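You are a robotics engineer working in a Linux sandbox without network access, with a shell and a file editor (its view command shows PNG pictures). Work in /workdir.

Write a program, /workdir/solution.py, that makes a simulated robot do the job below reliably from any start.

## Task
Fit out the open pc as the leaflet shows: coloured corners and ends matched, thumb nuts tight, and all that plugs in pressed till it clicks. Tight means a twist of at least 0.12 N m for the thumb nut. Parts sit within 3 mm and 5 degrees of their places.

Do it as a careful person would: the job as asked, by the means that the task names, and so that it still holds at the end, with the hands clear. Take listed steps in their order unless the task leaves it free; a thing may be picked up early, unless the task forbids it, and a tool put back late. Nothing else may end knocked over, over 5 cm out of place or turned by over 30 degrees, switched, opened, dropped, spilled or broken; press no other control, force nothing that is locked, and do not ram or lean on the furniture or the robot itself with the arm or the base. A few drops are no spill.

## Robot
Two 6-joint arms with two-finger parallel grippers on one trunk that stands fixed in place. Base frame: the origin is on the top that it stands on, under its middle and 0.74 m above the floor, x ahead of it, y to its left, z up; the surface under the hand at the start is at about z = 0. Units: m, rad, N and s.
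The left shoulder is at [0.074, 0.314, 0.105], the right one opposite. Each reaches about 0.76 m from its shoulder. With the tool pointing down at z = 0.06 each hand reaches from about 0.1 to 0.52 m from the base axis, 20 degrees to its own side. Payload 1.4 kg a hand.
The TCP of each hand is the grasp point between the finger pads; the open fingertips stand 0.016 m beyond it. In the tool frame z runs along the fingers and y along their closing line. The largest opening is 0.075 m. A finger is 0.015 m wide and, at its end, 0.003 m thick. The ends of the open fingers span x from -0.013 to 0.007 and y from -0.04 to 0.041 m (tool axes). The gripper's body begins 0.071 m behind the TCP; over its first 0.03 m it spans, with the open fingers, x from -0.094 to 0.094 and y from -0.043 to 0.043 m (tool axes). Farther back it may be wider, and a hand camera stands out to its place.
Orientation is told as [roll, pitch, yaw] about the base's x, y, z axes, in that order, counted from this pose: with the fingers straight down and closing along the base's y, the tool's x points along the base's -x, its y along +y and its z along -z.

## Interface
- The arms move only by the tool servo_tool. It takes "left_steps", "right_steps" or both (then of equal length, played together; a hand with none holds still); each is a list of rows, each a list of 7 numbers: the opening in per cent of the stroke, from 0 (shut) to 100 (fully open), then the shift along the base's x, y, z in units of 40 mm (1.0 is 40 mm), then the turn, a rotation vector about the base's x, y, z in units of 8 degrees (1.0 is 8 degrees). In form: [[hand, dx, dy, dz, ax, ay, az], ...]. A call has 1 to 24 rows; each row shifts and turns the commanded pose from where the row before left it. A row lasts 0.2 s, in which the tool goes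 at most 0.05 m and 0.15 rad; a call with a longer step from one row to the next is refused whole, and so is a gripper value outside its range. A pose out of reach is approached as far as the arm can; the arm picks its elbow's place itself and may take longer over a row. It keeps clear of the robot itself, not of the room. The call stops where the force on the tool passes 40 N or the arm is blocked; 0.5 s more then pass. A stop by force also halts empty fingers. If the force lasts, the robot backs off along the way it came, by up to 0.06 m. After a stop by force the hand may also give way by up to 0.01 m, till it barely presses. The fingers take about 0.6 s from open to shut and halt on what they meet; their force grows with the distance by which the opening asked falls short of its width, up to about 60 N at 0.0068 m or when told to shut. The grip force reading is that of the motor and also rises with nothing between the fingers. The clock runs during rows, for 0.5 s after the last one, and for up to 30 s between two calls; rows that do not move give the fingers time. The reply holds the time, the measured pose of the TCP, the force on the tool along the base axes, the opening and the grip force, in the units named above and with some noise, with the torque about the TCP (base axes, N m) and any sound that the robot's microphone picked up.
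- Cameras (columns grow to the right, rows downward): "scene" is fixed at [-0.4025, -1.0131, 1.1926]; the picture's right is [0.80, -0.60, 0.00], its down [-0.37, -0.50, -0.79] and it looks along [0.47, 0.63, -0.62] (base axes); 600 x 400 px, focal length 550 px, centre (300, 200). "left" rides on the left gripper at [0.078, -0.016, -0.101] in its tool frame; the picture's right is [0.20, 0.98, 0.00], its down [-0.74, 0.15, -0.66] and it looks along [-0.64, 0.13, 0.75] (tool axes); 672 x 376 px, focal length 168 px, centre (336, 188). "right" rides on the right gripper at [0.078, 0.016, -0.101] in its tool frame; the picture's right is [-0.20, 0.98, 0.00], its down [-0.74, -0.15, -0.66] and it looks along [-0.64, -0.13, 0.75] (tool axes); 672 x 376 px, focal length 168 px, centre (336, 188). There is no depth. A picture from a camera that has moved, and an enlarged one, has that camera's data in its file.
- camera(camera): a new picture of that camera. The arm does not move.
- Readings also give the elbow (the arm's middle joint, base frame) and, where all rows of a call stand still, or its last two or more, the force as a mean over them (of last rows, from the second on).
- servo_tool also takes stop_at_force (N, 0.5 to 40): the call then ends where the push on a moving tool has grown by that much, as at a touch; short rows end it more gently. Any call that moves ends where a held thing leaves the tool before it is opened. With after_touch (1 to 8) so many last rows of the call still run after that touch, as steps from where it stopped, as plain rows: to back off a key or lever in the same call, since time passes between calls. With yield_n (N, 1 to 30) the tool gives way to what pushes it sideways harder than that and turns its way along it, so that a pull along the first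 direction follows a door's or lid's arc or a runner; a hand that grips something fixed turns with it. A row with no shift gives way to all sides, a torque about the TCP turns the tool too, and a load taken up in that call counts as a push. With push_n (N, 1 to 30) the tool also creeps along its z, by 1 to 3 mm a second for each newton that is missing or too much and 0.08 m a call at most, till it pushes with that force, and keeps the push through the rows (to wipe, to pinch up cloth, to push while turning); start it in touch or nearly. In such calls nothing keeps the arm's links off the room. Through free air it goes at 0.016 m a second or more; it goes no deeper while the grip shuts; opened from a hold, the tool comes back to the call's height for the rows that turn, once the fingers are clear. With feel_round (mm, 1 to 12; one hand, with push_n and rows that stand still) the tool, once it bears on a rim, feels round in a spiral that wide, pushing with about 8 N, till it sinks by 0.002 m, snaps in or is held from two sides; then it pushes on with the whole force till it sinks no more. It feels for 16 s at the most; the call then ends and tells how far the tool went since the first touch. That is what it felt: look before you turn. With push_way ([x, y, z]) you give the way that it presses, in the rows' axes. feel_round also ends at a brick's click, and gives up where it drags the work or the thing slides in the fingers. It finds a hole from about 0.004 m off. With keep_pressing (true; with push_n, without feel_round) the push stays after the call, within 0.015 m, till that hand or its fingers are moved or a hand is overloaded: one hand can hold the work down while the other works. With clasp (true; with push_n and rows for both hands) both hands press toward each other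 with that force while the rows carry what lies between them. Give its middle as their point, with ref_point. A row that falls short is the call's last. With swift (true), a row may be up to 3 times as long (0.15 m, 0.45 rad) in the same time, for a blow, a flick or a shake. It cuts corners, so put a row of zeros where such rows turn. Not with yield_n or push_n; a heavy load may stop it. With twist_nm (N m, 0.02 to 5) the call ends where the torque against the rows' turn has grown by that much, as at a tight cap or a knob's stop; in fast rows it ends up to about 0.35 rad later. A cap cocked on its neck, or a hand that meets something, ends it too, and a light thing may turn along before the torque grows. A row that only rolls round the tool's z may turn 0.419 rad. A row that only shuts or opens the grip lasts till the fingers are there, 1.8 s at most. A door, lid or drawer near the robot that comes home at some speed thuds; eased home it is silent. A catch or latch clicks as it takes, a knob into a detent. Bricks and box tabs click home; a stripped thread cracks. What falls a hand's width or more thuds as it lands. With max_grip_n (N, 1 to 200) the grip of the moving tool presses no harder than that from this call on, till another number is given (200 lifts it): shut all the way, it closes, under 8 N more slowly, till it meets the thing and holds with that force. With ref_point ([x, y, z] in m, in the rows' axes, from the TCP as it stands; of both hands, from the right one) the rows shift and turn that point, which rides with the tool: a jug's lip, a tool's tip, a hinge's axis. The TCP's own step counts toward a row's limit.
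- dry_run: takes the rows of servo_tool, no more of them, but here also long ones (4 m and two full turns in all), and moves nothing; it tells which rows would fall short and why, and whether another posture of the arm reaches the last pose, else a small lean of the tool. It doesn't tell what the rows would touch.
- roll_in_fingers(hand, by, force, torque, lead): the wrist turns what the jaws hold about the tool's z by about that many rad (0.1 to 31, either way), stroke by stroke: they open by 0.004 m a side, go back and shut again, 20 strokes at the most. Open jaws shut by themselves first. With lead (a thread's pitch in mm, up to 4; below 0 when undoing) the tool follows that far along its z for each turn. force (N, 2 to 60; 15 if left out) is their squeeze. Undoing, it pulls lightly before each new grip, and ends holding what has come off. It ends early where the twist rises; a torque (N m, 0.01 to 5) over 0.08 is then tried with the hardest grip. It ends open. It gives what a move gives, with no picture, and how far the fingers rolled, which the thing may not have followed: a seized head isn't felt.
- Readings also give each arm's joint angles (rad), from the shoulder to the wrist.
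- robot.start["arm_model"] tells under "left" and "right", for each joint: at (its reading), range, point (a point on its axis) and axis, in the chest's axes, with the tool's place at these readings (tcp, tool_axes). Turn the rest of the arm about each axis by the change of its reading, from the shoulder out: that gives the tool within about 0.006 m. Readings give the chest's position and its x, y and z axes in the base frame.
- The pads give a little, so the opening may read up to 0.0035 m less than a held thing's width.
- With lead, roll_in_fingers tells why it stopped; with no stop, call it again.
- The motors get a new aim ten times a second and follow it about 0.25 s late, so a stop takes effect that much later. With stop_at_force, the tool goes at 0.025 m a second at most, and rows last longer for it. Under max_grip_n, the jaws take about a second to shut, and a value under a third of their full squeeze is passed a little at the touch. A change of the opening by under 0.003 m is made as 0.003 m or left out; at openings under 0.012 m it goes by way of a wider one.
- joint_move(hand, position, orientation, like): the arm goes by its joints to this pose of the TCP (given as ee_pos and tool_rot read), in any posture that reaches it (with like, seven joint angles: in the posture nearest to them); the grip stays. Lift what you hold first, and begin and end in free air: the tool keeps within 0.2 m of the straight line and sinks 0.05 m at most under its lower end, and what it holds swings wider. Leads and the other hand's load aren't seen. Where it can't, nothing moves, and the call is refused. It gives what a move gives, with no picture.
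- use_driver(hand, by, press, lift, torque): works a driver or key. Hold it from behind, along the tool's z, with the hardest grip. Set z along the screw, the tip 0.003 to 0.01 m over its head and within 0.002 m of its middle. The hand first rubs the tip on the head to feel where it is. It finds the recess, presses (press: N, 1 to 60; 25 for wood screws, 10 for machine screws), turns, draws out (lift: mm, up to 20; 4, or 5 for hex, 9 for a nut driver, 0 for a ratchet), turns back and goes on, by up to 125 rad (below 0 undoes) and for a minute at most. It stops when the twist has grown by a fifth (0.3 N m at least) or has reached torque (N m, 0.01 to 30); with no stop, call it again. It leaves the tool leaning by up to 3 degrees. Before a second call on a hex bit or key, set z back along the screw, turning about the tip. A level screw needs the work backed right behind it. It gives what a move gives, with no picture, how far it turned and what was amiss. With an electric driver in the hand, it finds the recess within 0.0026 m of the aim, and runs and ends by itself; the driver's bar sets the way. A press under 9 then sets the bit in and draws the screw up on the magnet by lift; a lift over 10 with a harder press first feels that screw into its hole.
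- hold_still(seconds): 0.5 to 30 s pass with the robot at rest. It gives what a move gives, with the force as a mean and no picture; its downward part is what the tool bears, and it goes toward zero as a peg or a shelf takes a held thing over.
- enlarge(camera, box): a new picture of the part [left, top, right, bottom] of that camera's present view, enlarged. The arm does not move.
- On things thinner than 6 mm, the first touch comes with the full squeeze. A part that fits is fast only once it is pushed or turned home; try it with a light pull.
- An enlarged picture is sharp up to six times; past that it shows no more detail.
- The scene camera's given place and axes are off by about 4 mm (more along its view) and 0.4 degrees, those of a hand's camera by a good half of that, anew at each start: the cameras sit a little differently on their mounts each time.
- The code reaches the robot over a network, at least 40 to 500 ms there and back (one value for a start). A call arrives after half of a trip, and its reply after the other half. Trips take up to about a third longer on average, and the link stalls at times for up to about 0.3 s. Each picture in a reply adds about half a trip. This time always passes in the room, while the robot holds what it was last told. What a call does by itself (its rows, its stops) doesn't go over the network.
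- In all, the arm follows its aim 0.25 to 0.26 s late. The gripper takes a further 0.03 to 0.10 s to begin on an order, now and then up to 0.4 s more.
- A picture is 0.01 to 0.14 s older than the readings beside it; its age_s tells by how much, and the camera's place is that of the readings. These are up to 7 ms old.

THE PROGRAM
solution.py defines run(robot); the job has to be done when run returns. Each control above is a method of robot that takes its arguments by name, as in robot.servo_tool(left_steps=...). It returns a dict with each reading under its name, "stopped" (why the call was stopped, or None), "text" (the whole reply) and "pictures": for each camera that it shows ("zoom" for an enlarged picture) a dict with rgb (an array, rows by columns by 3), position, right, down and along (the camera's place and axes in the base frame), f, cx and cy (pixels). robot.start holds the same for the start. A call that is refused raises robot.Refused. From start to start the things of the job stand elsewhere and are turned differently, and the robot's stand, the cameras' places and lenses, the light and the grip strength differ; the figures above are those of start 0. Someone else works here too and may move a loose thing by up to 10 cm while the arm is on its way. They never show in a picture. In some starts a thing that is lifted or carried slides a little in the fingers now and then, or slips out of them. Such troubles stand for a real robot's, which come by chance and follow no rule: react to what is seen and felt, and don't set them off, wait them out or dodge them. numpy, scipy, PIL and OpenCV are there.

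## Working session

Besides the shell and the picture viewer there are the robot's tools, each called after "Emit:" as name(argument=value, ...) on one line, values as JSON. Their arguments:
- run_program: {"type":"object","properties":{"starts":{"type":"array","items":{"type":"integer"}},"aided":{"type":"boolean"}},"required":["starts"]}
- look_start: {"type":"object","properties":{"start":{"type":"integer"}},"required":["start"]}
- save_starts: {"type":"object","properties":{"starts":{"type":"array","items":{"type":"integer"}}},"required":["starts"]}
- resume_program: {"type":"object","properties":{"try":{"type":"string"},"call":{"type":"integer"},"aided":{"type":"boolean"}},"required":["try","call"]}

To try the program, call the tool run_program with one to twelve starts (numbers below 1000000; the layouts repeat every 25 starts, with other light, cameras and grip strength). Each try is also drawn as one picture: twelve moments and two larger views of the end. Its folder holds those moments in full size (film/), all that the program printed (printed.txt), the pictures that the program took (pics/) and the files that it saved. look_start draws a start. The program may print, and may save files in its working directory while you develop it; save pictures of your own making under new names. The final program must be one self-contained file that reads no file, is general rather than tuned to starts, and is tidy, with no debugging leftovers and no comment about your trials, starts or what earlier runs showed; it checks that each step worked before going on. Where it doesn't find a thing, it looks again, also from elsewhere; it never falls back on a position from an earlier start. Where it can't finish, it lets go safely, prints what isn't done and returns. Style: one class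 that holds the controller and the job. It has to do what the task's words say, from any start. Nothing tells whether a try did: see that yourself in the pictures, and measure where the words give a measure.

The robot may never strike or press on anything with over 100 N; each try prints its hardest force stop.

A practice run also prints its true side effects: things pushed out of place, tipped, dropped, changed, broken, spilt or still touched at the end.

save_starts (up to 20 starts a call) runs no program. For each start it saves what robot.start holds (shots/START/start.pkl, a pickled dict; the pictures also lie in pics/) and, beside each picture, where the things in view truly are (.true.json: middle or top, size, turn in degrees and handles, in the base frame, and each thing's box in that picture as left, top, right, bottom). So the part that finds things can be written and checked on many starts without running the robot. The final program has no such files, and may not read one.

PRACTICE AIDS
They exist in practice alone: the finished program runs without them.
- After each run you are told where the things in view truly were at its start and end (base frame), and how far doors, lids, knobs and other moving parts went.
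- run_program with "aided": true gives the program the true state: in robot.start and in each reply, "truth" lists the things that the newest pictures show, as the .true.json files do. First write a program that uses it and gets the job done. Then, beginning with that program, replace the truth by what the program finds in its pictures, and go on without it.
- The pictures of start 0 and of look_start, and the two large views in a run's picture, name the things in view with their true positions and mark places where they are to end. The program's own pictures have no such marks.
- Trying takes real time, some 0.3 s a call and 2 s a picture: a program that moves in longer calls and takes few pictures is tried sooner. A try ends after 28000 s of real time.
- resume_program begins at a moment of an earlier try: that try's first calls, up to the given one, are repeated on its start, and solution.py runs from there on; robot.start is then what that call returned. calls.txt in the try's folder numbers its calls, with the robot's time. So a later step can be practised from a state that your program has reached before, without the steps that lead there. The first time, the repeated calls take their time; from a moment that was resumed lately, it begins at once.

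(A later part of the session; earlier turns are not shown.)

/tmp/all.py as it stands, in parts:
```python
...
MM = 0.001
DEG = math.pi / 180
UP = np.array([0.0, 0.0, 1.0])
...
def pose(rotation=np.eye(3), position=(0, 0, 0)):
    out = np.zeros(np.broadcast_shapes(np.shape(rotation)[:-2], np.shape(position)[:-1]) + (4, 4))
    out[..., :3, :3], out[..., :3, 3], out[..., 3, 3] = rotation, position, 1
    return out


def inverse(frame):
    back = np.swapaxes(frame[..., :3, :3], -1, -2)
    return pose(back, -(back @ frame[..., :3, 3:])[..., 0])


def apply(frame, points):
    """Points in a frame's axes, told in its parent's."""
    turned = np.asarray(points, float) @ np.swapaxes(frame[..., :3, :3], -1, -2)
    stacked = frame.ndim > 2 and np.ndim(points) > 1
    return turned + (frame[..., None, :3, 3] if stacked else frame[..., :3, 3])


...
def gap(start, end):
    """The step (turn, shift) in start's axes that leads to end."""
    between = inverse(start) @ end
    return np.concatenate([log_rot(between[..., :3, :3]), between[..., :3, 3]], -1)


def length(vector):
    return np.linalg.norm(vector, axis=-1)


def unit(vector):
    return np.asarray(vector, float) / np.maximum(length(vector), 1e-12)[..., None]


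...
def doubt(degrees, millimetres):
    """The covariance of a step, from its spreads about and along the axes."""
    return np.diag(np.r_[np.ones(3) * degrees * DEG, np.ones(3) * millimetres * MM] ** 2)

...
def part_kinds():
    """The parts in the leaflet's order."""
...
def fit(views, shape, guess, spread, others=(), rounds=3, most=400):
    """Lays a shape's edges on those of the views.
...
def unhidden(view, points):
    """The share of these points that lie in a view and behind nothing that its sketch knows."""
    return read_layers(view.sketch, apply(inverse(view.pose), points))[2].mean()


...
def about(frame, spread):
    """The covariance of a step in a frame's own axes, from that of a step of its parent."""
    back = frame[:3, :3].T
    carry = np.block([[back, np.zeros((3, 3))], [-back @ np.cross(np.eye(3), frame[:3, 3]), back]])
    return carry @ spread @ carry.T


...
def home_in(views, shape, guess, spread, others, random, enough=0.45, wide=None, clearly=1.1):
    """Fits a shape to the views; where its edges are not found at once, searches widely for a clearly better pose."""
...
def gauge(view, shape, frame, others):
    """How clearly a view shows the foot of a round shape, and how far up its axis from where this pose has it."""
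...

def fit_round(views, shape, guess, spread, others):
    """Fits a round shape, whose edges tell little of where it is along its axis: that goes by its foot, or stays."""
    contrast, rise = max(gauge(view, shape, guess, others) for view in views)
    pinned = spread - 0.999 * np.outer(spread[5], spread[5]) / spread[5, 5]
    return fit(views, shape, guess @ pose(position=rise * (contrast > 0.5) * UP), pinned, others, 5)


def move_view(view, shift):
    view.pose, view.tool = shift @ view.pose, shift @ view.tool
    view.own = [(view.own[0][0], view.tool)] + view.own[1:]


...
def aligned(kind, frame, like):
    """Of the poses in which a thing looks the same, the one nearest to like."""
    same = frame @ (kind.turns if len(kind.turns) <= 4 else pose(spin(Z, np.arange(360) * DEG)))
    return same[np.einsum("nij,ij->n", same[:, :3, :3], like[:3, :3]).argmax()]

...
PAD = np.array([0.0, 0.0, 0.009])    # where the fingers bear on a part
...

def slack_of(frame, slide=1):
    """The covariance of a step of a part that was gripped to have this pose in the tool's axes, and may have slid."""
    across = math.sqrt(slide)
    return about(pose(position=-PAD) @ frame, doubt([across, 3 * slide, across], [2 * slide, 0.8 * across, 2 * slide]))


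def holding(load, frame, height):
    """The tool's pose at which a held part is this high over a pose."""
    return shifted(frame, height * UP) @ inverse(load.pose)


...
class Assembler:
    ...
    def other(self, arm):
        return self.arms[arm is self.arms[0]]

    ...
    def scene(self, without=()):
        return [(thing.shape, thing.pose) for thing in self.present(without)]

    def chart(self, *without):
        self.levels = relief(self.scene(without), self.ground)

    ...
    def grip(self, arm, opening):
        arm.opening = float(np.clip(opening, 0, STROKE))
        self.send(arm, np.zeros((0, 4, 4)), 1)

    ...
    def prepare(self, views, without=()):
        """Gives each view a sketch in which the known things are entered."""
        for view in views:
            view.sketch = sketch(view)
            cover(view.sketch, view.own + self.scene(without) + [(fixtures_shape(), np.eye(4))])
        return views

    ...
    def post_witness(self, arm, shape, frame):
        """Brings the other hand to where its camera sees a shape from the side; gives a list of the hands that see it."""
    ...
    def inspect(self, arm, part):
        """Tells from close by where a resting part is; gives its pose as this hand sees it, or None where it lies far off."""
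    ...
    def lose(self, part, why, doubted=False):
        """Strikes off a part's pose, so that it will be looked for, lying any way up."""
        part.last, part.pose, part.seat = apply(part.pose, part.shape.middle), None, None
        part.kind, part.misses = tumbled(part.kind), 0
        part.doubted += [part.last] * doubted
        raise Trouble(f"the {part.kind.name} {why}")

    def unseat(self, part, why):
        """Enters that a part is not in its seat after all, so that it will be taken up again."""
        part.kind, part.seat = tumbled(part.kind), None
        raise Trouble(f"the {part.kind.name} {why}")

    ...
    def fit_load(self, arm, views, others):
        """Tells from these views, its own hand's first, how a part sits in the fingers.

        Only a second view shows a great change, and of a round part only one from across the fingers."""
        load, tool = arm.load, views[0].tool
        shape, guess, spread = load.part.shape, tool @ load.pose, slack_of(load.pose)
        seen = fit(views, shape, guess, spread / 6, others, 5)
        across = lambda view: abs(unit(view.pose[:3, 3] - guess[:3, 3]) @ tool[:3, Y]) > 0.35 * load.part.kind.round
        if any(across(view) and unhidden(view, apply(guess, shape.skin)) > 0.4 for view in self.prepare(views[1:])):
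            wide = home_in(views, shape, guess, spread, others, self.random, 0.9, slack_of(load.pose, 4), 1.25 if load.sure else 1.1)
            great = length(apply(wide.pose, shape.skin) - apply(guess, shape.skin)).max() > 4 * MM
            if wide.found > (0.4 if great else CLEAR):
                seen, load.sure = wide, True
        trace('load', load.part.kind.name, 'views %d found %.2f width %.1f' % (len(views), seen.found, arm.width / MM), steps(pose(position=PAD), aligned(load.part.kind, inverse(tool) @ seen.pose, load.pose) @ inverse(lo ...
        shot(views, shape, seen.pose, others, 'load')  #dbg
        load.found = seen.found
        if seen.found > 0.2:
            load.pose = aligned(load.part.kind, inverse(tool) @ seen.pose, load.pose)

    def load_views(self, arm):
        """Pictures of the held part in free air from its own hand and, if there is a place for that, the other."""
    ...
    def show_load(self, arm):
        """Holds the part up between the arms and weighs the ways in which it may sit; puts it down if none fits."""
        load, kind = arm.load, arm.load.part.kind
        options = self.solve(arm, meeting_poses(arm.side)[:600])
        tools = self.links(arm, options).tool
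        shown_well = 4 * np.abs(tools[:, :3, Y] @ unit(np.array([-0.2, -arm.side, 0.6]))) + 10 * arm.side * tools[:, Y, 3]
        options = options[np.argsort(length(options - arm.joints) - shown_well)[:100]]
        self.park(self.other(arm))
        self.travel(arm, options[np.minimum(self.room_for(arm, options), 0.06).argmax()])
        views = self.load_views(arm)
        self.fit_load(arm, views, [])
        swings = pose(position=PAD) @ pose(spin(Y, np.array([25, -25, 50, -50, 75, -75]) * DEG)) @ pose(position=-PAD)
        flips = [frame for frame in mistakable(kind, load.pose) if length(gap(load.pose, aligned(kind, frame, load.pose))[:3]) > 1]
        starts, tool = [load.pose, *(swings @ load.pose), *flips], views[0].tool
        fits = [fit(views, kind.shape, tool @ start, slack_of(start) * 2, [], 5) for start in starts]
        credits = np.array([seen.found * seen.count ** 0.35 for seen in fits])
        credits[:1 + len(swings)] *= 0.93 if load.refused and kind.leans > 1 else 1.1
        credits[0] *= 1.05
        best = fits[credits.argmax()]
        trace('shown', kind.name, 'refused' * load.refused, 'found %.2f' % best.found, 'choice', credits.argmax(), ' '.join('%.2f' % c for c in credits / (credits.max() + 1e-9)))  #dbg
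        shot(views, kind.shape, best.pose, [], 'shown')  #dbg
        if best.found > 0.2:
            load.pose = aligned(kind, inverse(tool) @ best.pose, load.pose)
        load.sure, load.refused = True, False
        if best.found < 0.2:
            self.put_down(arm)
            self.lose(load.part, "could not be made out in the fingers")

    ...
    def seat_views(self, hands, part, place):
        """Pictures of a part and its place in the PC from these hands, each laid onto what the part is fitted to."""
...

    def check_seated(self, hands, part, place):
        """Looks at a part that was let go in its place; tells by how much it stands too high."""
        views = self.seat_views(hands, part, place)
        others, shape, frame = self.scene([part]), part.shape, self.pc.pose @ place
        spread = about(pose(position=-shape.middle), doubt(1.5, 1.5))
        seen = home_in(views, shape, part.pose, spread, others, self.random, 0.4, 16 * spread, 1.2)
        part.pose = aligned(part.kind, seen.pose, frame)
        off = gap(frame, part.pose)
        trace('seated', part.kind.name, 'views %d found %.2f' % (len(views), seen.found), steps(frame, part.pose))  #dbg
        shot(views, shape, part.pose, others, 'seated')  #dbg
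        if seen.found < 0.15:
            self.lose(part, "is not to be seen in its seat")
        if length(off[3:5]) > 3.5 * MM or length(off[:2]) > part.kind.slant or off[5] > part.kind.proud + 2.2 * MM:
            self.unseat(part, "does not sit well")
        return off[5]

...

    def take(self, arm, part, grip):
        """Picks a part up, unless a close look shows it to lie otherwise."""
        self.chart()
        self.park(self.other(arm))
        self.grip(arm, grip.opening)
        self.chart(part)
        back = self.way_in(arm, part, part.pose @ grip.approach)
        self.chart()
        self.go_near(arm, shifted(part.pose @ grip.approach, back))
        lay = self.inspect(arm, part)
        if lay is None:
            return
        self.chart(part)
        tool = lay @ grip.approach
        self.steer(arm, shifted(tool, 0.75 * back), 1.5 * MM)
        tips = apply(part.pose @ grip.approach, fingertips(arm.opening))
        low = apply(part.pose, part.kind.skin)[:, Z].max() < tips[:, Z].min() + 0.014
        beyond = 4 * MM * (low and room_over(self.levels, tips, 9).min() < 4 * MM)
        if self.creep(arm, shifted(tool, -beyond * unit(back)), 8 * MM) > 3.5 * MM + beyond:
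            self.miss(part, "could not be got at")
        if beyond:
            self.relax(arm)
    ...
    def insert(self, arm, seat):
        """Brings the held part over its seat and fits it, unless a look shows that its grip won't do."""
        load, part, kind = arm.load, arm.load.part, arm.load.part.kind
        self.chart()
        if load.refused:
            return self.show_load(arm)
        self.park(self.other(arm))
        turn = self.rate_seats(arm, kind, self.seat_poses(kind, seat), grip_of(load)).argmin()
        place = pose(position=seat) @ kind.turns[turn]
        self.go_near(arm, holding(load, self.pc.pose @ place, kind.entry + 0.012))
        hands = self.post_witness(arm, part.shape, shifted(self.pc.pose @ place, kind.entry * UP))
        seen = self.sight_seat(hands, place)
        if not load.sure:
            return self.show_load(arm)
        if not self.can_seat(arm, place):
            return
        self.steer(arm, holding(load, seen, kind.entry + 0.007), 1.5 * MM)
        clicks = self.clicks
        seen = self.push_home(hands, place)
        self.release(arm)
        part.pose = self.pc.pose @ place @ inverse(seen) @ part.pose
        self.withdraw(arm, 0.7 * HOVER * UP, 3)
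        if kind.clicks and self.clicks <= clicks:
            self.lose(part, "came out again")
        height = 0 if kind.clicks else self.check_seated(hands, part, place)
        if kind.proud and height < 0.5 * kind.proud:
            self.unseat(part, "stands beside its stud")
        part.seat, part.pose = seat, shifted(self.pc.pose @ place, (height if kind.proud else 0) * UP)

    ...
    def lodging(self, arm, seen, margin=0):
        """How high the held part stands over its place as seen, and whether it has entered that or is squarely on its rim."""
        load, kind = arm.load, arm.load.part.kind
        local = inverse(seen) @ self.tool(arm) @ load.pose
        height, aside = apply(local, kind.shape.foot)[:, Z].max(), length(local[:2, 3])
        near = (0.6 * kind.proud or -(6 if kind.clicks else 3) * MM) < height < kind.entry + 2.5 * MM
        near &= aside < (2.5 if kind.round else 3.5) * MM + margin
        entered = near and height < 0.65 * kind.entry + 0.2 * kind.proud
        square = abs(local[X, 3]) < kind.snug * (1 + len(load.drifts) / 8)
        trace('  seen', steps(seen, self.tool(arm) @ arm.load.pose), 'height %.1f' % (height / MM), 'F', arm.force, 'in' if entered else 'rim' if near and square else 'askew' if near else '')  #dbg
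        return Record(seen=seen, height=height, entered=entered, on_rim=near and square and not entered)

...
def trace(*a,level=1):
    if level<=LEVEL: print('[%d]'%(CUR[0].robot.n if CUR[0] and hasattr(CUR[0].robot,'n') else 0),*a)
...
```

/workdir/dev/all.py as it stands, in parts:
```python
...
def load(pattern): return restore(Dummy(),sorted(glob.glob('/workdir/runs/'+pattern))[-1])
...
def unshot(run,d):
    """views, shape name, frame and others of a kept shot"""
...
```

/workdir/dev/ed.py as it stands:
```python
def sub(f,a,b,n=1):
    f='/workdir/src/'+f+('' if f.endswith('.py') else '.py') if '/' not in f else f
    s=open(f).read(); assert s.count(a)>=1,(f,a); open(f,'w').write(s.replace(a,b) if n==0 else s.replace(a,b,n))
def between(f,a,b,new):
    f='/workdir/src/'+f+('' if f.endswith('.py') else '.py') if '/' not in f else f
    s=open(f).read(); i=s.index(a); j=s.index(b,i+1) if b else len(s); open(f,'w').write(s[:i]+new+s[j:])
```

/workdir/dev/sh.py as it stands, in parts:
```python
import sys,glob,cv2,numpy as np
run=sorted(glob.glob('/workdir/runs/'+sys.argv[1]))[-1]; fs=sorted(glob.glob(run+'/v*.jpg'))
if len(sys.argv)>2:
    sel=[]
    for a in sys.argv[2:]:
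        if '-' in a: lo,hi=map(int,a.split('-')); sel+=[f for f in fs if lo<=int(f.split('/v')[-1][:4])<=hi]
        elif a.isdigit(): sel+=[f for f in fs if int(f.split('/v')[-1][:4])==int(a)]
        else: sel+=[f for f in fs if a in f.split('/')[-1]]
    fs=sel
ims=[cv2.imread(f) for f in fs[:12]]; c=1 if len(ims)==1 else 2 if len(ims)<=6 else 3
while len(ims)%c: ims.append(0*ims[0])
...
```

```bash
cd /workdir && sed -n '/== 2.0/,$p' runs/057_start77/log.txt | grep -v "anchored\|plan \|register\|aimed" | cut -c1-150 | head -80; python3 dev/sh.py 057_start77 v0147_load v0182_load v0263_load v0385_load
```

```text
== 2.0 thumb nut
[109] inspect thumb nut found 0.52 merit 0.36 [ 1.6 -0.5 -1.5 -1.5  0.8 -0.5] at [119.7 -50.2   6.8] rivals 0.14
[119] load thumb nut views 1 found 0.37 width 15.0 [ 0.   0.1  0.  -0.9 -0.5 -0.7]
[127] load thumb nut views 2 found 0.45 width 15.0 [ 2.1  2.8  2.3 -1.5  0.   2.9]
[131] load thumb nut views 2 found 0.46 width 15.0 [ 0.8  0.   0.9  0.3  0.3 -0.4]
[145]   seen [-0.3 -0.5 -0.1  1.4 -0.   9.1] height 9.2 F [ 0.5 -0.9  4.4] rim
[147] load thumb nut views 2 found 0.38 width 15.0 [ 0.2  0.2  0.3 -0.4 -0.2  0.5]
[147]   seen [ 0.1 -0.8 -0.1  2.3 -0.1  9.5] height 9.6 F [ 0.5 -0.9  4.4] rim
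[151] load thumb nut views 2 found 0.50 width 15.0 [-0.5 -0.4 -0.8  0.5 -0.  -0.6]
[161]   seen [ 0.1 -0.5  0.  -0.1 -0.1  9.9] height 10.0 F [-0.9  0.8  3. ] rim
[163] load thumb nut views 2 found 0.43 width 15.0 [ 3.1  6.4  3.7  0.4  0.2 -1.2]
[163]   seen [ 4.8 -6.9 -0.3  3.7  2.6 12.1] height 12.9 F [-0.9  0.8  3. ] 
[167] load thumb nut views 2 found 0.45 width 15.0 [-0.2 -0.9 -0.2 -0.3  0.   0.4]
[180]   seen [-0.3 -0.7 -0.  -0.1 -1.7  0.2] height 0.3 F [-0.1  0.1  2.6] 
[182] load thumb nut views 2 found 0.31 width 15.0 [ 0.  -0.3  0.  -0.2 -0.4  0.6]
[182]   seen [-0.2 -0.5 -0.2 -0.8 -2.1 -0.2] height -0.2 F [-0.1  0.1  2.6] 
[186] load thumb nut views 2 found 0.50 width 15.0 [-0.4  1.1 -0.3  0.2  0.3 -1. ]
[200]   seen [-0.4 -0.4  0.1  0.1 -1.8  0.8] height 0.8 F [-0.2  0.6  3. ] 
[202] load thumb nut views 2 found 0.43 width 15.0 [-0.2 -2.7 -0.2 -0.4  0.2  0.5]
[202]   seen [-0.7  2.3 -0.4 -3.  -3.   0.3] height 0.5 F [-0.2  0.6  3. ] 
[206] load thumb nut views 2 found 0.49 width 15.0 [-0.6  0.4 -0.5  0.3  0.  -0.6]
Trying again: the thumb nut does not go home.
[216] load thumb nut views 2 found 0.58 width 15.0 [ 0.4 -6.3  0.   0.  -0.2  0.4]
[216] shown thumb nut refused found 0.55 choice 0 1.00 0.45 0.51 0.31 0.30 0.25 0.29 0.18
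[224] load thumb nut views 2 found 0.52 width 15.0 [-0.5  3.8 -0.4 -1.2  0.2  1.8]
[229] load thumb nut views 2 found 0.43 width 15.0 [-0.5  0.3 -0.3  0.2  0.1 -0.6]
[244]   seen [-0.4 -0.5  0.  -0.3 -0.2  9.4] height 9.5 F [-0.3 -1.4  3.3] rim
[246] load thumb nut views 2 found 0.43 width 15.0 [-0.   0.8 -0.1 -0.1 -0.5  0.5]
[246]   seen [-0.5 -1.3  0.1  0.  -0.5  9.2] height 9.4 F [-0.3 -1.4  3.3] rim
[250] load thumb nut views 2 found 0.49 width 15.0 [-0.1 -0.  -0.1  0.  -0.1 -0. ]
[261]   seen [-0.1 -0.7  0.1  0.2  0.2  8.7] height 8.8 F [-2.   1.   3.5] rim
[263] load thumb nut views 2 found 0.41 width 15.0 [-0.2 -0.5 -0.1  0.1  0.2 -0.1]
[263]   seen [-0.3 -0.2 -0.  -0.2 -0.5  9.4] height 9.5 F [-2.   1.   3.5] rim
[267] load thumb nut views 2 found 0.49 width 15.0 [-0.2 -0.9 -0.1  0.2  0.  -0.2]
[282]   seen [-0.1 -0.8  0.1  0.2  0.2  9.1] height 9.2 F [-0.6 -0.2  3.1] rim
[284] load thumb nut views 2 found 0.45 width 15.0 [ 0.1  0.6  0.2 -0.1  0.2 -0.1]
[284]   seen [ 0.1 -1.4 -0.1  0.  -0.3  9.7] height 9.8 F [-0.6 -0.2  3.1] rim
[288] load thumb nut views 2 found 0.47 width 15.0 [-0.  -0.4 -0.  -0.1 -0.3  0.4]
[300]   seen [-0.1 -0.9  0.2  2.3 -0.4  8.4] height 8.5 F [-1.5  0.5  3.5] rim
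[302] load thumb nut views 2 found 0.33 width 15.0 [ 0.1  0.5  0.2  0.1  0.2 -0.1]
[302]   seen [ 0.1 -1.5  0.2  2.5 -0.6  9.2] height 9.3 F [-1.5  0.5  3.5] 
[306] load thumb nut views 2 found 0.49 width 15.0 [ 0.3 -0.   0.3 -0.2 -0.3  0.3]
[319]   seen [-0.2 -0.8  0.1  1.2  1.5  8.9] height 9.0 F [-0.5  0.6  3.2] rim
[321] load thumb nut views 2 found 0.40 width 15.0 [-0.2  0.4 -0.2 -0.2  0.   0.1]
[321]   seen [-0.4 -1.1  0.2  1.5  1.3  9.2] height 9.3 F [-0.5  0.6  3.2] rim
[325] load thumb nut views 2 found 0.42 width 15.0 [ 0.  -0.5  0.   0.2  0.  -0.2]
Trying again: the thumb nut does not go home.
[336] load thumb nut views 2 found 0.58 width 15.0 [ 0.5 -6.9 -0.   1.3 -0.  -1.7]
[336] shown thumb nut refused found 0.56 choice 0 1.00 0.50 0.46 0.22 0.31 0.25 0.15 0.15
[345] load thumb nut views 2 found 0.38 width 15.0 [-1.3  4.9  0.2 -1.6  0.5  1.7]
[352] load thumb nut views 2 found 0.46 width 15.0 [-0.3  1.4 -0.2  0.2 -0.5  0.4]
[363]   seen [-0.1 -1.1  0.2  1.1  0.9  8.2] height 8.3 F [-1.2  0.6  3.2] rim
[365] load thumb nut views 2 found 0.36 width 15.0 [-0.5  0.3 -0.4 -0.2  0.2  0.2]
[365]   seen [-0.8 -1.5 -0.1  0.3 -0.3  8.5] height 8.7 F [-1.2  0.6  3.2] rim
[369] load thumb nut views 2 found 0.44 width 15.0 [-0.2 -1.2 -0.2  0.4 -0.2 -0.6]
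[383]   seen [-0.3 -0.5 -0.  -0.9 -0.5  8.9] height 9.0 F [ 0.7 -0.8  3.7] rim
[385] load thumb nut views 2 found 0.34 width 15.0 [-0.3  0.7 -0.3 -0.2  0.1  0.4]
[385]   seen [-0.7 -1.2  0.  -0.5 -1.   9. ] height 9.1 F [ 0.7 -0.8  3.7] rim
[389] load thumb nut views 2 found 0.43 width 15.0 [-0.2 -1.7 -0.1  0.3  0.1 -0.6]
[399]   seen [-0.1 -0.6 -0.3 -0.4  0.4  8.7] height 8.7 F [-1.1  1.1  2.7] rim
[401] load thumb nut views 2 found 0.37 width 15.0 [-0.1  1.2 -0.  -0.3 -0.   0.5]
[401]   seen [-0.1 -1.9 -0.3  0.3  0.3  8.6] height 8.8 F [-1.1  1.1  2.7] rim
[405] load thumb nut views 2 found 0.42 width 15.0 [-0.6 -2.6 -0.5  0.5  0.1 -0.9]
[419]   seen [ 0.2 -0.6  0.3  1.1  0.8  2.7] height 2.7 F [0.4 1.2 3.5] in
[421] load thumb nut views 2 found 0.36 width 15.6 [ 2.5  2.6  2.1 -0.4  0.2  0.9]
[421]   seen [ 3.6 -3.2  0.2  2.5  1.6  3. ] height 3.5 F [0.4 1.2 3.5] in
[422]    press 8 moved [-0.8 -2.2 -0.9] F [0.7 2.4 8.5]
[422] pressed 8 F [0.7 2.4 8.5] silent
[427] seated thumb nut views 2 found 0.46 [ 1.4 -1.3 -0.2  0.9  0.8  4.3]
== 2.1 thumb nut
[433] inspect thumb nut found 0.49 merit 0.33 [-3.1  0.5 -1.6 -1.4 -0.7 -1.4] at [200.4  46.1   6.6] rivals 0.11
[445] load thumb nut views 1 found 0.37 width 15.3 [ 0.  -1.9  0.  -0.2  0.   0.6]
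[452] load thumb nut views 2 found 0.47 width 15.3 [ 0.5  1.5  0.6  0.3 -0.2 -0.5]
[457] load thumb nut views 2 found 0.41 width 15.3 [ 0.2  0.3  0.2  0.1  0.2 -0.2]
[469]   seen [-0.  -1.  -0.2  1.5 -0.2  4.1] height 4.2 F [ 0.1 -0.6  4.4] in
[470] PC MOVED [ 0.   0.   0.7 -0.8  3.4  0. ]
[471] load thumb nut views 2 found 0.38 width 15.3 [ 0.1 -1.3  0.1  0.  -0.  -0.1]
[471]   seen [ 0.2  0.2 -0.5 -0.5 -1.1  4.5] height 4.5 F [ 0.1 -0.6  4.4] in
[472]    press 8 moved [-0.8  1.3 -1.8] F [ 2.5 -3.8  7.9]
[472] pressed 8 F [ 2.5 -3.8  7.9] silent
8
```

View /tmp/b.png

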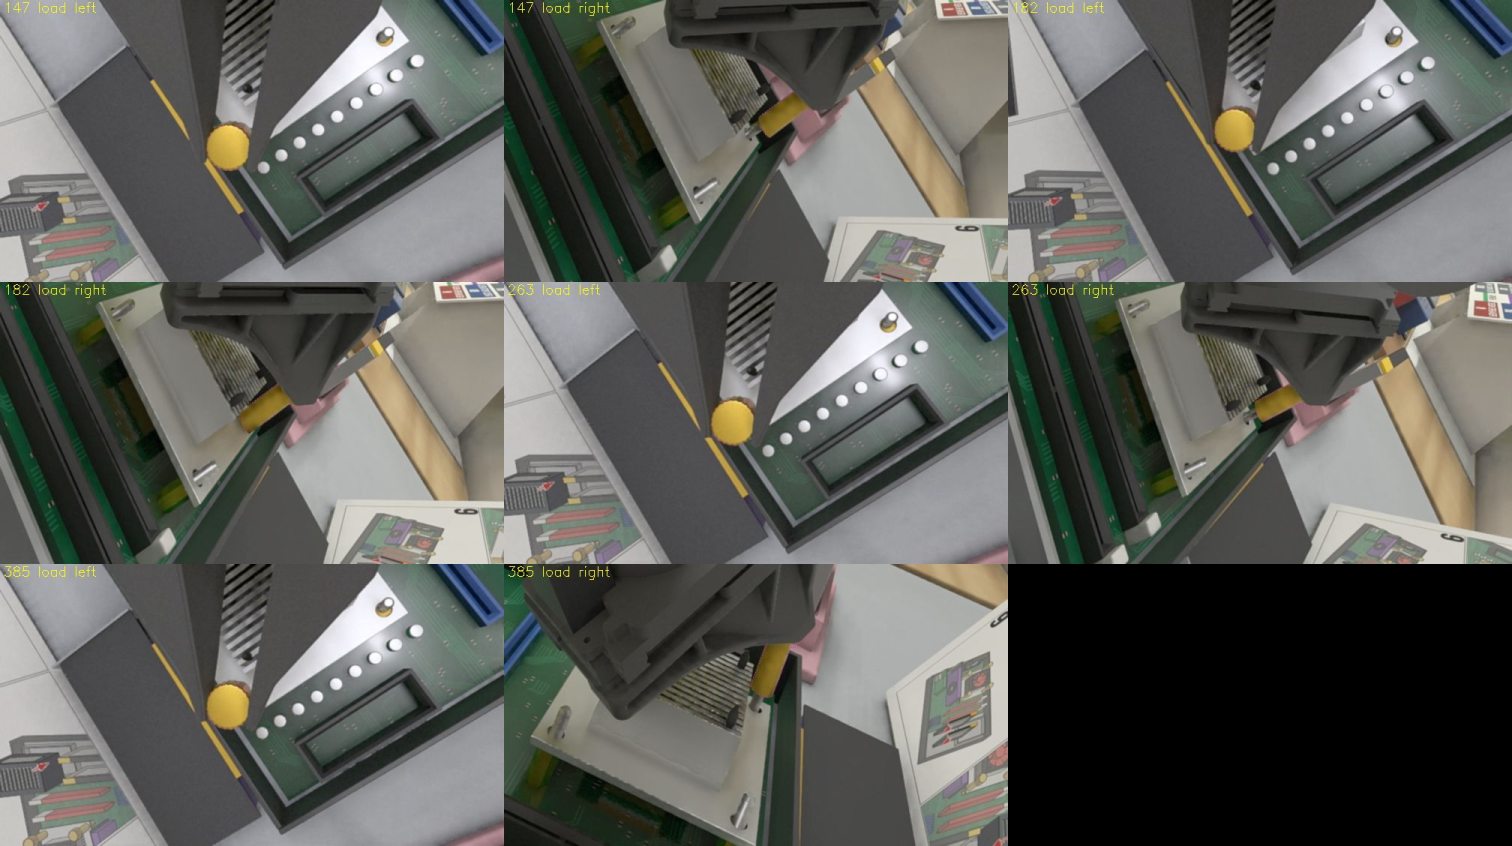

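```bash
cd /workdir && cat > /tmp/g5.py <<'EOF'
exec(open('/workdir/dev/all.py').read())
D=pickle.load(open('/tmp/nuts.pk','rb')); T=[]
for d in D:
    if d['name']!='load' or not d['seen']: continue
    L=inverse(d['views'][0]['tool'])@d['frame']; s=d['seen'][-1]; h=float(s.split('height')[1].split()[0]); F=d['frame']
    own=abs(unit(F[:3,3]-d['views'][0]['pose'][:3,3])@F[:3,2]); wit=abs(unit(F[:3,3]-d['views'][-1]['pose'][:3,3])@d['views'][0]['tool'][:3,1])
    T.append((math.asin(L[1,2])/DEG,L[1,3]*1e3,apply(L,[0,0,.032])[1]*1e3,2.5<h<6,own,wit,d['arms'][d['views'][0]['arm']=='right']['width']*1e3))
T=np.array(T); np.set_printoptions(precision=2)
for name,m in (('axial',T[:,4]>.85),('side',T[:,4]<=.85)):
    print(name,m.sum(),'in',T[m,3].mean(),'tilt pct',np.percentile(T[m,0],[2,10,50,90,98]),'head y',np.percentile(T[m,2],[2,10,50,90,98]))
    for lo,hi in((0,.5),(.5,1),(1,2),(2,3),(3,20)):
        k=m&(abs(T[:,0])>=lo)&(abs(T[:,0])<hi); print('  tilt',lo,hi,k.sum(),'in %.2f'%T[k,3].mean() if k.any() else '')
    for lo,hi in((0,.3),(.3,.6),(.6,1)):
        k=m&(T[:,5]>=lo)&(T[:,5]<hi); print('  witness across',lo,hi,k.sum(),'in %.2f'%T[k,3].mean() if k.any() else '')
    for lo,hi in((0,12),(12,20)):
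        k=m&(T[:,6]>=lo)&(T[:,6]<hi); print('  width',lo,hi,k.sum(),'in %.2f'%T[k,3].mean() if k.any() else '')
EOF
python3 /tmp/g5.py
```

```text
axial 112 in 0.4017857142857143 tilt pct [-4.47 -2.18  0.91  4.59  7.16] head y [-1.25 -0.87 -0.37  0.4   0.89]
  tilt 0 0.5 23 in 0.61
  tilt 0.5 1 20 in 0.50
  tilt 1 2 29 in 0.45
  tilt 2 3 15 in 0.20
  tilt 3 20 25 in 0.20
  witness across 0 0.3 5 in 0.40
  witness across 0.3 0.6 63 in 0.37
  witness across 0.6 1 44 in 0.45
  width 0 12 5 in 0.40
  width 12 20 107 in 0.40
side 153 in 0.6928104575163399 tilt pct [-1.08 -0.76 -0.16  0.54  1.  ] head y [-0.97 -0.65 -0.28  0.24  0.48]
  tilt 0 0.5 98 in 0.68
  tilt 0.5 1 47 in 0.68
  tilt 1 2 8 in 0.88
  tilt 2 3 0 
  tilt 3 20 0 
  witness across 0 0.3 0 
  witness across 0.3 0.6 28 in 0.43
  witness across 0.6 1 125 in 0.75
  width 0 12 0 
  width 12 20 153 in 0.69
```

```bash
cd /workdir && python3 - <<'EOF'
exec(open('/workdir/dev/ed.py').read())
between('d_vision2','def fit_round(','def move_view(','''def gauged(views, shape, guess, spread, others):
    """A round shape's pose, moved along its axis to where its foot shows, and a spread that keeps it there."""
    contrast, rise = max(gauge(view, shape, guess, others) for view in views)
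    trace('   gauge %.2f %.1f' % (contrast, rise / MM), level=1.5)  #dbg
    pinned = spread - 0.999 * np.outer(spread[5], spread[5]) / spread[5, 5]
    return guess @ pose(position=rise * (contrast > 0.5) * UP), pinned


''')
between('f_plan','def slack_of(','def holding(','''def slack_of(kind, frame, slide=1):
    """The covariance of a step of a part that was gripped to have this pose in the tool's axes, and may have slid."""
    across = math.sqrt(slide)
    askew = across * (0.01 if kind.round else 1)
    return about(pose(position=-PAD) @ frame, doubt([askew, 3 * slide, askew], [2 * slide, 0.8 * across, 2 * slide]))


''')
between('l_look','''        load, tool = arm.load, views[0].tool
        shape, guess, spread''','''            great =''','''        load, kind, tool = arm.load, arm.load.part.kind, views[0].tool
        shape, guess, spread = kind.shape, tool @ load.pose, slack_of(kind, load.pose)
        if kind.round:
            guess, spread = gauged(views, shape, guess, spread, others)
        seen = fit(views, shape, guess, spread / 6, others, 5)
        across = lambda view: abs(unit(view.pose[:3, 3] - guess[:3, 3]) @ tool[:3, Y]) > 0.35 * kind.round
        if any(across(view) and unhidden(view, apply(guess, shape.skin)) > 0.4 for view in self.prepare(views[1:])):
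            wide = home_in(views, shape, guess, spread, others, self.random, 0.9, slack_of(kind, load.pose, 4),
                           1.25 if load.sure else 1.1)
''')
sub('l_look','''            load.pose = aligned(load.part.kind, inverse(tool) @ seen.pose, load.pose)

    def load_views''','''            load.pose = aligned(kind, inverse(tool) @ seen.pose, load.pose)

    def load_views''')
sub('l_look','slack_of(start) * 2','slack_of(kind, start) * 2')
between('l_look','    def check_seated(',None,'''    def check_seated(self, hands, part, place, lowest=-math.inf):
        """Looks at a part that was let go in its place, in doubt again from two new sides; gives its height over that."""
        kind, shape = part.kind, part.shape
        spread = about(pose(position=-shape.middle), doubt(1.5, 1.5))
        for again in (False, True):
            if again:
                self.chart()
                self.post_witness(self.other(hands[0]), shape, part.pose)
                hands = self.post_witness(hands[0], shape, part.pose)
            views = self.seat_views(hands, part, place)
            others, frame = self.scene([part]), self.pc.pose @ place
            seen = home_in(views, shape, part.pose, spread, others, self.random, 0.4, 16 * spread, 1.2)
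            off = gap(frame, aligned(kind, seen.pose, frame))
            trace('seated', kind.name, 'again' * again, 'views %d found %.2f' % (len(views), seen.found), off * np.repeat([1 / DEG, 1 / MM], 3))  #dbg
            shot(views, shape, seen.pose, others, 'seated')  #dbg
            level_with = lowest < off[5] < kind.proud + 2.2 * MM and length(off[:2]) < kind.slant
            if seen.found > 0.15 and level_with and length(off[3:5]) < (5 if again and kind.round else 3.5) * MM:
                return off[5]
        part.pose = aligned(kind, seen.pose, frame)
        if seen.found <= 0.15:
            self.lose(part, "is not to be seen in its seat")
        self.unseat(part, "does not sit well")
''')
sub('m_hand','''        height = 0 if kind.clicks else self.check_seated(hands, part, place)
        if kind.proud and height < 0.5 * kind.proud:
            self.unseat(part, "stands beside its stud")
''','''        height = 0 if kind.clicks else self.check_seated(hands, part, place, 0.5 * kind.proud or -math.inf)
''')
sub('m_hand','near = (0.6 * kind.proud or','near = (0.55 * kind.proud or')
sub('m_hand','height < 0.65 * kind.entry + 0.2 * kind.proud','height < 0.65 * kind.entry')
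sub('m_hand','''        lay = self.inspect(arm, part)
        if lay is None:
            return
        self.chart(part)
        tool = lay @ grip.approach''','''        lay = self.inspect(arm, part)
        if lay is None or self.on_stud(part):
            return
        self.chart(part)
        tool = lay @ grip.approach''')
sub('m_hand','''    def take(self, arm, part, grip):''','''    def on_stud(self, part):
        """Enters a nut as seated that turns out to stand on a stud, where it may hold fast; tells whether it does."""
        kind = part.kind
        apart = length(apply(self.pc.pose, kind.seats + kind.proud * UP) - part.pose[:3, 3])
        if kind.proud and not part.misses and apart.min() < 4 * MM and part.pose[Z, Z] > math.cos(kind.slant):
            part.seat = kind.seats[apart.argmin()]
        return part.seat is not None

    def take(self, arm, part, grip):''')
EOF
grep -n "slack_of" src/*.py | cut -c1-140; grep -n "def grips_of" -A28 src/*.py | cut -d- -f3- | cut -c1-170
cat > /tmp/g6.py <<'EOF'
exec(open('/workdir/dev/all.py').read())
import io,contextlib
shot=lambda *a:None
D=pickle.load(open('/tmp/nuts.pk','rb')); kind=part_kinds()[2]; seqs=[]
for d in D:
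    if d['name']!='load': continue
    if len(d['views'])==1 or not seqs or seqs[-1][-1]['run']!=d['run'] or seqs[-1][-1]['views'][0]['arm']!=d['views'][0]['arm']: seqs.append([])
    seqs[-1].append(d)
seqs=[s for s in seqs if any(d['seen'] for d in s) and s[0]['run'][:3] in sys.argv[2]][int(sys.argv[1])::2]; out=[]
G=inverse(kind.grips.pose)
for s in seqs:
    L0=inverse(s[0]['views'][0]['tool'])@s[0]['frame']; pts=[[0,0,0],[0,0,.038]]
    nom=G[length(apply(G,pts)-apply(L0,pts)).sum(1).argmin()]
    part=Record(kind=kind,shape=kind.shape); arm=Record(load=Record(part=part,pose=nom,sure=False,found=0),width=0)
    for d in s:
        V,others=unshot(d['run'],d); a=CUR[0]; a.scene=lambda *k:others
        with contextlib.redirect_stdout(io.StringIO()) as f: a.fit_load(arm,V,others)
        F=V[0].tool@arm.load.pose; pc=[f for n,f in d['others'] if n=='pc']
        if d['seen'] and pc:
            loc=lambda F:min((apply(inverse(pc[0]),F[:3,3])-seat for seat in kind.seats),key=length)*1e3
            out.append(dict(run=d['run'],n=d['n'],old=loc(d['frame']),new=loc(F),found=arm.load.found,sure=arm.load.sure,own=abs(unit(F[:3,3]-V[0].pose[:3,3])@F[:3,2]),log=f.getvalue()))
pickle.dump(out,open('/tmp/S%s.pk'%sys.argv[1],'wb'))
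EOF
time (python3 /tmp/g6.py 0 047,056,057 & python3 /tmp/g6.py 1 047,056,057; wait)
```

```text
src/f_plan.py:27:def slack_of(kind, frame, slide=1):
src/l_look.py:83:        shape, guess, spread = kind.shape, tool @ load.pose, slack_of(kind, load.pose)
src/l_look.py:89:            wide = home_in(views, shape, guess, spread, others, self.random, 0.9, slack_of(kind, load.pose, 4),
src/l_look.py:137:        fits = [fit(views, kind.shape, tool @ start, slack_of(kind, start) * 2, [], 5) for start in starts]
src/e_arm.py:184:def grips_of(shape, sites, turns):
    """The ways to hold a part: the tool's pose in the part's axes and the width between the fingers."""
    points = skin(shape.solids, 3 * MM)
    grips = []
    for place in sites:
        along = spin(place.axis, np.arange(0, 360, 7.5) * DEG)[..., (place.axis + 1) % 3]
        for across in np.outer([1, -1], np.eye(3)[place.axis]):
            tools = pose(axes_from(along, across), place.point + along * (place.depth - TIP))
            room = np.minimum(*[room_to_hand(apply(inverse(tools), points), place.width + spare) for spare in (2 * MM, 2 * SLACK)])
            grips += [(tool, place.width, place.cost) for tool in tools[room.min(-1) > 0]]
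    return as_grips([(turn @ tool, *rest) for turn in turns for tool, *rest in grips])


def as_grips(rows):
    """Grips from rows of pose, width and cost; each also gets the pose and the opening in which the fingers close."""
    fields = [("pose", float, (4, 4)), ("width", float), ("cost", float), ("approach", float, (4, 4)), ("opening", float)]
    return np.array([(*row, row[0], min(row[1] + 2 * SLACK, STROKE)) for row in rows], fields).view(np.recarray)


def fingertips(openings):
    """The corners of the fingertips in the tool's axes."""
    return np.array(SIGNS) @ np.eye(3)[:2] * np.stack(np.broadcast_arrays(0.006, np.divide(openings, 2), 0), -1)[..., None, :] + TIP * UP


def hand_points(side, tools, openings):
    hand = hand_skin(side)
    return apply(tools, hand.points + hand.opens * np.asarray(openings)[..., None, None])

Traceback (most recent call last):
  File "/tmp/g6.py", line 16, in <module>
    V,others=unshot(d['run'],d); a=CUR[0]; a.scene=lambda *k:others
             ~~~~~~^^^^^^^^^^^^
  File "<string>", line 44, in unshot
  File "<string>", line 5, in load
  File "/tmp/all.py", line 3145, in restore
    a.kinds=part_kinds(); new={k.name:k for k in a.kinds+holder_kinds()}; a.pc.shape=pc_shape(); a.pc.kind=None; a.pc.__dict__.setdefault('astray',False)
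                                                         ~~~~~~~~~~~~^^
  File "/tmp/all.py", line 422, in holder_kinds
    return [kind(name, shape, ["pink"], doubles=(2,), heights=(0,))
            ~~~~^^^^^^^^^^^^^^^^^^^^^^^^^^^^^^^^^^^^^^^^^^^^^^^^^^^
TypeError: 'types.SimpleNamespace' object is not callable
Traceback (most recent call last):
  File "/tmp/g6.py", line 16, in <module>
    V,others=unshot(d['run'],d); a=CUR[0]; a.scene=lambda *k:others
             ~~~~~~^^^^^^^^^^^^
  File "<string>", line 44, in unshot
  File "<string>", line 5, in load
  File "/tmp/all.py", line 3145, in restore
    a.kinds=part_kinds(); new={k.name:k for k in a.kinds+holder_kinds()}; a.pc.shape=pc_shape(); a.pc.kind=None; a.pc.__dict__.setdefault('astray',False)
                                                         ~~~~~~~~~~~~^^
  File "/tmp/all.py", line 422, in holder_kinds
    return [kind(name, shape, ["pink"], doubles=(2,), heights=(0,))
            ~~~~^^^^^^^^^^^^^^^^^^^^^^^^^^^^^^^^^^^^^^^^^^^^^^^^^^^
TypeError: 'types.SimpleNamespace' object is not callable

real	0m4.309s
user	0m7.571s
sys	0m0.490s
```

```bash
cd /workdir && sed -i 's/kind=part_kinds()\[2\]/K=part_kinds()[2]/; s/kind\.grips/K.grips/; s/kind=kind,shape=kind.shape/kind=K,shape=K.shape/; s/kind\.seats/K.seats/' /tmp/g6.py && time (python3 /tmp/g6.py 0 047,056,057 & python3 /tmp/g6.py 1 047,056,057; wait)
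cat > /tmp/g7.py <<'EOF'
import pickle,numpy as np
np.set_printoptions(precision=1,suppress=True,linewidth=200)
O=sorted(pickle.load(open('/tmp/S0.pk','rb'))+pickle.load(open('/tmp/S1.pk','rb')),key=lambda o:(o['run'],o['n'])); L=np.linalg.norm
bins=np.arange(-3,17); print(len(O),bins)
for k in('old','new'): print(k,np.histogram([o[k][2] for o in O],bins)[0])
for name,sel in(('in',lambda o:2.3<o['new'][2]<6.8),('rim',lambda o:6.8<o['new'][2]),('plate',lambda o:o['new'][2]<2.3)):
  for ax in(0,1):
    S=[o for o in O if sel(o) and (o['own']>.85)==ax]
    if S: print(name,'axial' if ax else 'side',len(S),*[(k,np.percentile([L(o[k][:2]) for o in S],[10,50,90])) for k in('old','new')])
for o in O:
    n=o['new']; l=L(n[:2])
    if (2.3<n[2]<6.8 and l>2.5) or 5.6<n[2]<8.5 or (n[2]<2.3 and l<6) or o['found']<.2: print(o['run'],o['n'],o['old'],n,'f %.2f own %.2f'%(o['found'],o['own']),o['log'].split('\n')[0][-14:])
EOF
python3 /tmp/g7.py
```

```text
190 [-3 -2 -1  0  1  2  3  4  5  6  7  8  9 10 11 12 13 14 15 16]
old [ 1  1  3  6  1  2 11 79  8  4  4  8 26 31  4  1  0  0  0]
new [ 0  0  3  5  3  2 29 56 12  2  0  1 16 47 13  1  0  0  0]
in side 66 ('old', array([0.1, 0.3, 0.7])) ('new', array([0.2, 0.4, 1. ]))
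in axial 33 ('old', array([0.2, 0.3, 0.9])) ('new', array([0.3, 0.6, 1.5]))
rim side 27 ('old', array([1.5, 2.9, 3.7])) ('new', array([1.5, 2.9, 3.8]))
rim axial 53 ('old', array([0.7, 1.9, 3.4])) ('new', array([1.3, 2.9, 5.7]))
plate side 1 ('old', array([5.4, 5.4, 5.4])) ('new', array([7.6, 7.6, 7.6]))
plate axial 10 ('old', array([2.1, 2.8, 3.5])) ('new', array([8. , 9.5, 9.9]))
047_start76 270 [-0.3 -0.2  5.1] [ 0.2 -0.1  4.4] f 0.16 own 0.58 gauge 0.62 0.0
047_start76 384 [0.9 0.2 9.5] [0.8 0.2 8.3] f 0.31 own 0.98 gauge 0.11 5.0
047_start79 751 [ 2.6 -3.   5.3] [ 2.7 -3.4  5.2] f 0.23 own 0.20 auge 0.74 -0.2
047_start81 371 [ 0.2 -0.   4.4] [-0.3 -0.   4.6] f 0.18 own 0.97 gauge 0.09 3.8
047_start81 778 [ 2.6 -1.3  0.3] [7.7 2.1 0.6] f 0.20 own 0.98 uge -0.00 -8.5
047_start81 800 [ 2.3 -0.5  0.1] [7.6 2.6 0.6] f 0.18 own 0.98 uge -0.00 -8.5
047_start81 846 [2.  0.7 0.1] [7.9 5.4 1.2] f 0.18 own 0.97 uge -0.00 -8.5
047_start81 870 [ 2.2  0.3 -0.1] [8.2 5.1 1.2] f 0.18 own 0.97 uge -0.00 -8.5
047_start81 898 [ 2.7 -1.  -0.1] [8.8 3.6 1.2] f 0.15 own 0.97 uge -0.00 -8.5
056_start77 418 [1.4 2.3 1.9] [ 5.   9.9 -0.2] f 0.19 own 0.97 gauge 0.02 1.5
056_start79 291 [-4.5 -3.7  9.3] [-4.5 -4.4 12.2] f 0.18 own 0.23 gauge 0.78 0.2
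056_start81 301 [ 1.  -2.1  9.7] [ 2.3 -1.7  9.2] f 0.19 own 0.97 gauge 0.71 1.2
056_start81 370 [0.8 0.5 4.3] [2.1 5.6 3.4] f 0.31 own 0.97 gauge 0.21 0.5
057_start68 455 [-0.2 -0.2  5.1] [0.1 0.3 4.4] f 0.19 own 0.87 gauge 0.02 2.0
057_start72 147 [-0.1  2.5  3.3] [-0.4  2.8  2.7] f 0.32 own 0.23 auge 0.52 -1.0
057_start72 273 [5.4 1.7 7.1] [4.8 1.7 6.9] f 0.12 own 0.96 gauge 0.63 7.2
057_start72 290 [5.7 1.9 7.6] [5.  1.7 6.9] f 0.14 own 0.96 gauge 0.62 6.8
057_start77 421 [0.7 3.7 3. ] [-0.3 -3.1  4.2] f 0.28 own 0.98 gauge 0.62 0.0
real	2m0.121s
user	3m24.696s
sys	0m2.533s
```

```bash
cd /workdir && sed -n '/== 2.1/,$p' runs/057_start72/log.txt | grep -v "anchored\|plan \|register\|aimed" | cut -c1-150 | head -24; grep -A6 "^\[370\]" runs/056_start81/log.txt | grep -v register | cut -c1-150; python3 dev/sh.py 057_start72 230-262
```

```text
== 2.1 thumb nut
[159] inspect thumb nut found 0.51 merit 0.33 [ 0.5  0.6  0.5 -0.1  0.6  3.7] at [119.  -89.3   5.9] rivals 0.21
[167] load thumb nut views 1 found 0.37 width 9.8 [-0.   0.6  0.1 -0.1  0.4 -0.2]
[176] load thumb nut views 2 found 0.42 width 9.8 [-0.  -0.2 -0.2  0.3  0.1 -0.3]
[181] offer found 0.49 [-0.5 -0.1 -0.4  2.3 -1.8  0.8]
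[185] offer found 0.48 [ 0.  -0.1 -0.1  0.4 -0.4  0.1]
[194] load thumb nut views 1 found 0.37 width 15.4 [ 0.2  1.6 -0.1  0.4 -0.3  0.2]
[200] load thumb nut views 2 found 0.39 width 15.4 [ 0.   0.3 -0.  -0.7  0.2  1.9]
[205] load thumb nut views 2 found 0.41 width 15.4 [-0.2 -0.   0.1  0.  -0.  -0.1]
[213]   seen [ 0.1 -0.  -0.  -0.2 -0.   4. ] height 4.0 F [ 1.8 -0.2  4.6] in
[215] load thumb nut views 2 found 0.42 width 15.1 [-0.4 -0.2  0.2  0.  -0.  -0. ]
[215]   seen [-0.3  0.1 -0.1 -0.7  0.1  4.4] height 4.5 F [ 1.8 -0.2  4.6] in
[216]    press 8 moved [-2.   0.6 -1.7] F [ 0.9 -1.4  8.5]
[216] pressed 8 F [ 0.9 -1.4  8.5] silent
[221] seated thumb nut views 2 found 0.54 [-0.4  0.3 -0.1 -0.4  0.   4.4]
== 2.2 thumb nut
[226] inspect thumb nut found 0.58 merit 0.40 [-0.1 -0.3  0.6 -2.7 -1.3 -1.1] at [525.5  33.2   7.9] rivals 0.11
[234] load thumb nut views 1 found 0.19 width 9.8 [ 0.1 -1.5  0.1  2.4  0.  -0.2]
[237] load thumb nut views 2 found 0.20 width 9.8 [ 0.2 -1.9  0.3  1.5  0.4  1.6]
[244] load thumb nut views 2 found 0.19 width 9.8 [-0.  -2.5 -0.   1.9 -0.  -0.7]
[251] load thumb nut views 2 found 0.46 width 9.8 [ 0.5 -3.7  0.5 -0.1  0.7  4.2]
[251] shown thumb nut  found 0.46 choice 0 1.00 0.64 0.59 0.25 0.42 0.26 0.36 0.30
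[258] load thumb nut views 2 found 0.19 width 9.8 [ 0.1 -0.5  0.   0.  -0.4 -0.3]
[261] load thumb nut views 2 found 0.17 width 9.8 [ 0.1 -0.8  0.1 -0.5  0.1  0. ]
[370] load thumb nut views 2 found 0.33 width 15.6 [ 0.4  1.3  0.2 -0.7  0.3  0.7]
[370]   seen [ 0.4  1.6  0.7 -1.5 -0.5  4.3] height 4.4 F [-2.7  1.1  4.3] in
[371]    press 8 moved [-1.5 -3.  -1.8] F [-0.3  0.4  8.3]
[371] pressed 8 F [-0.3  0.4  8.3] silent
[376] seated thumb nut views 2 found 0.53 [ 0.2  1.4  0.1 -0.8  0.2  4.5]
19
```

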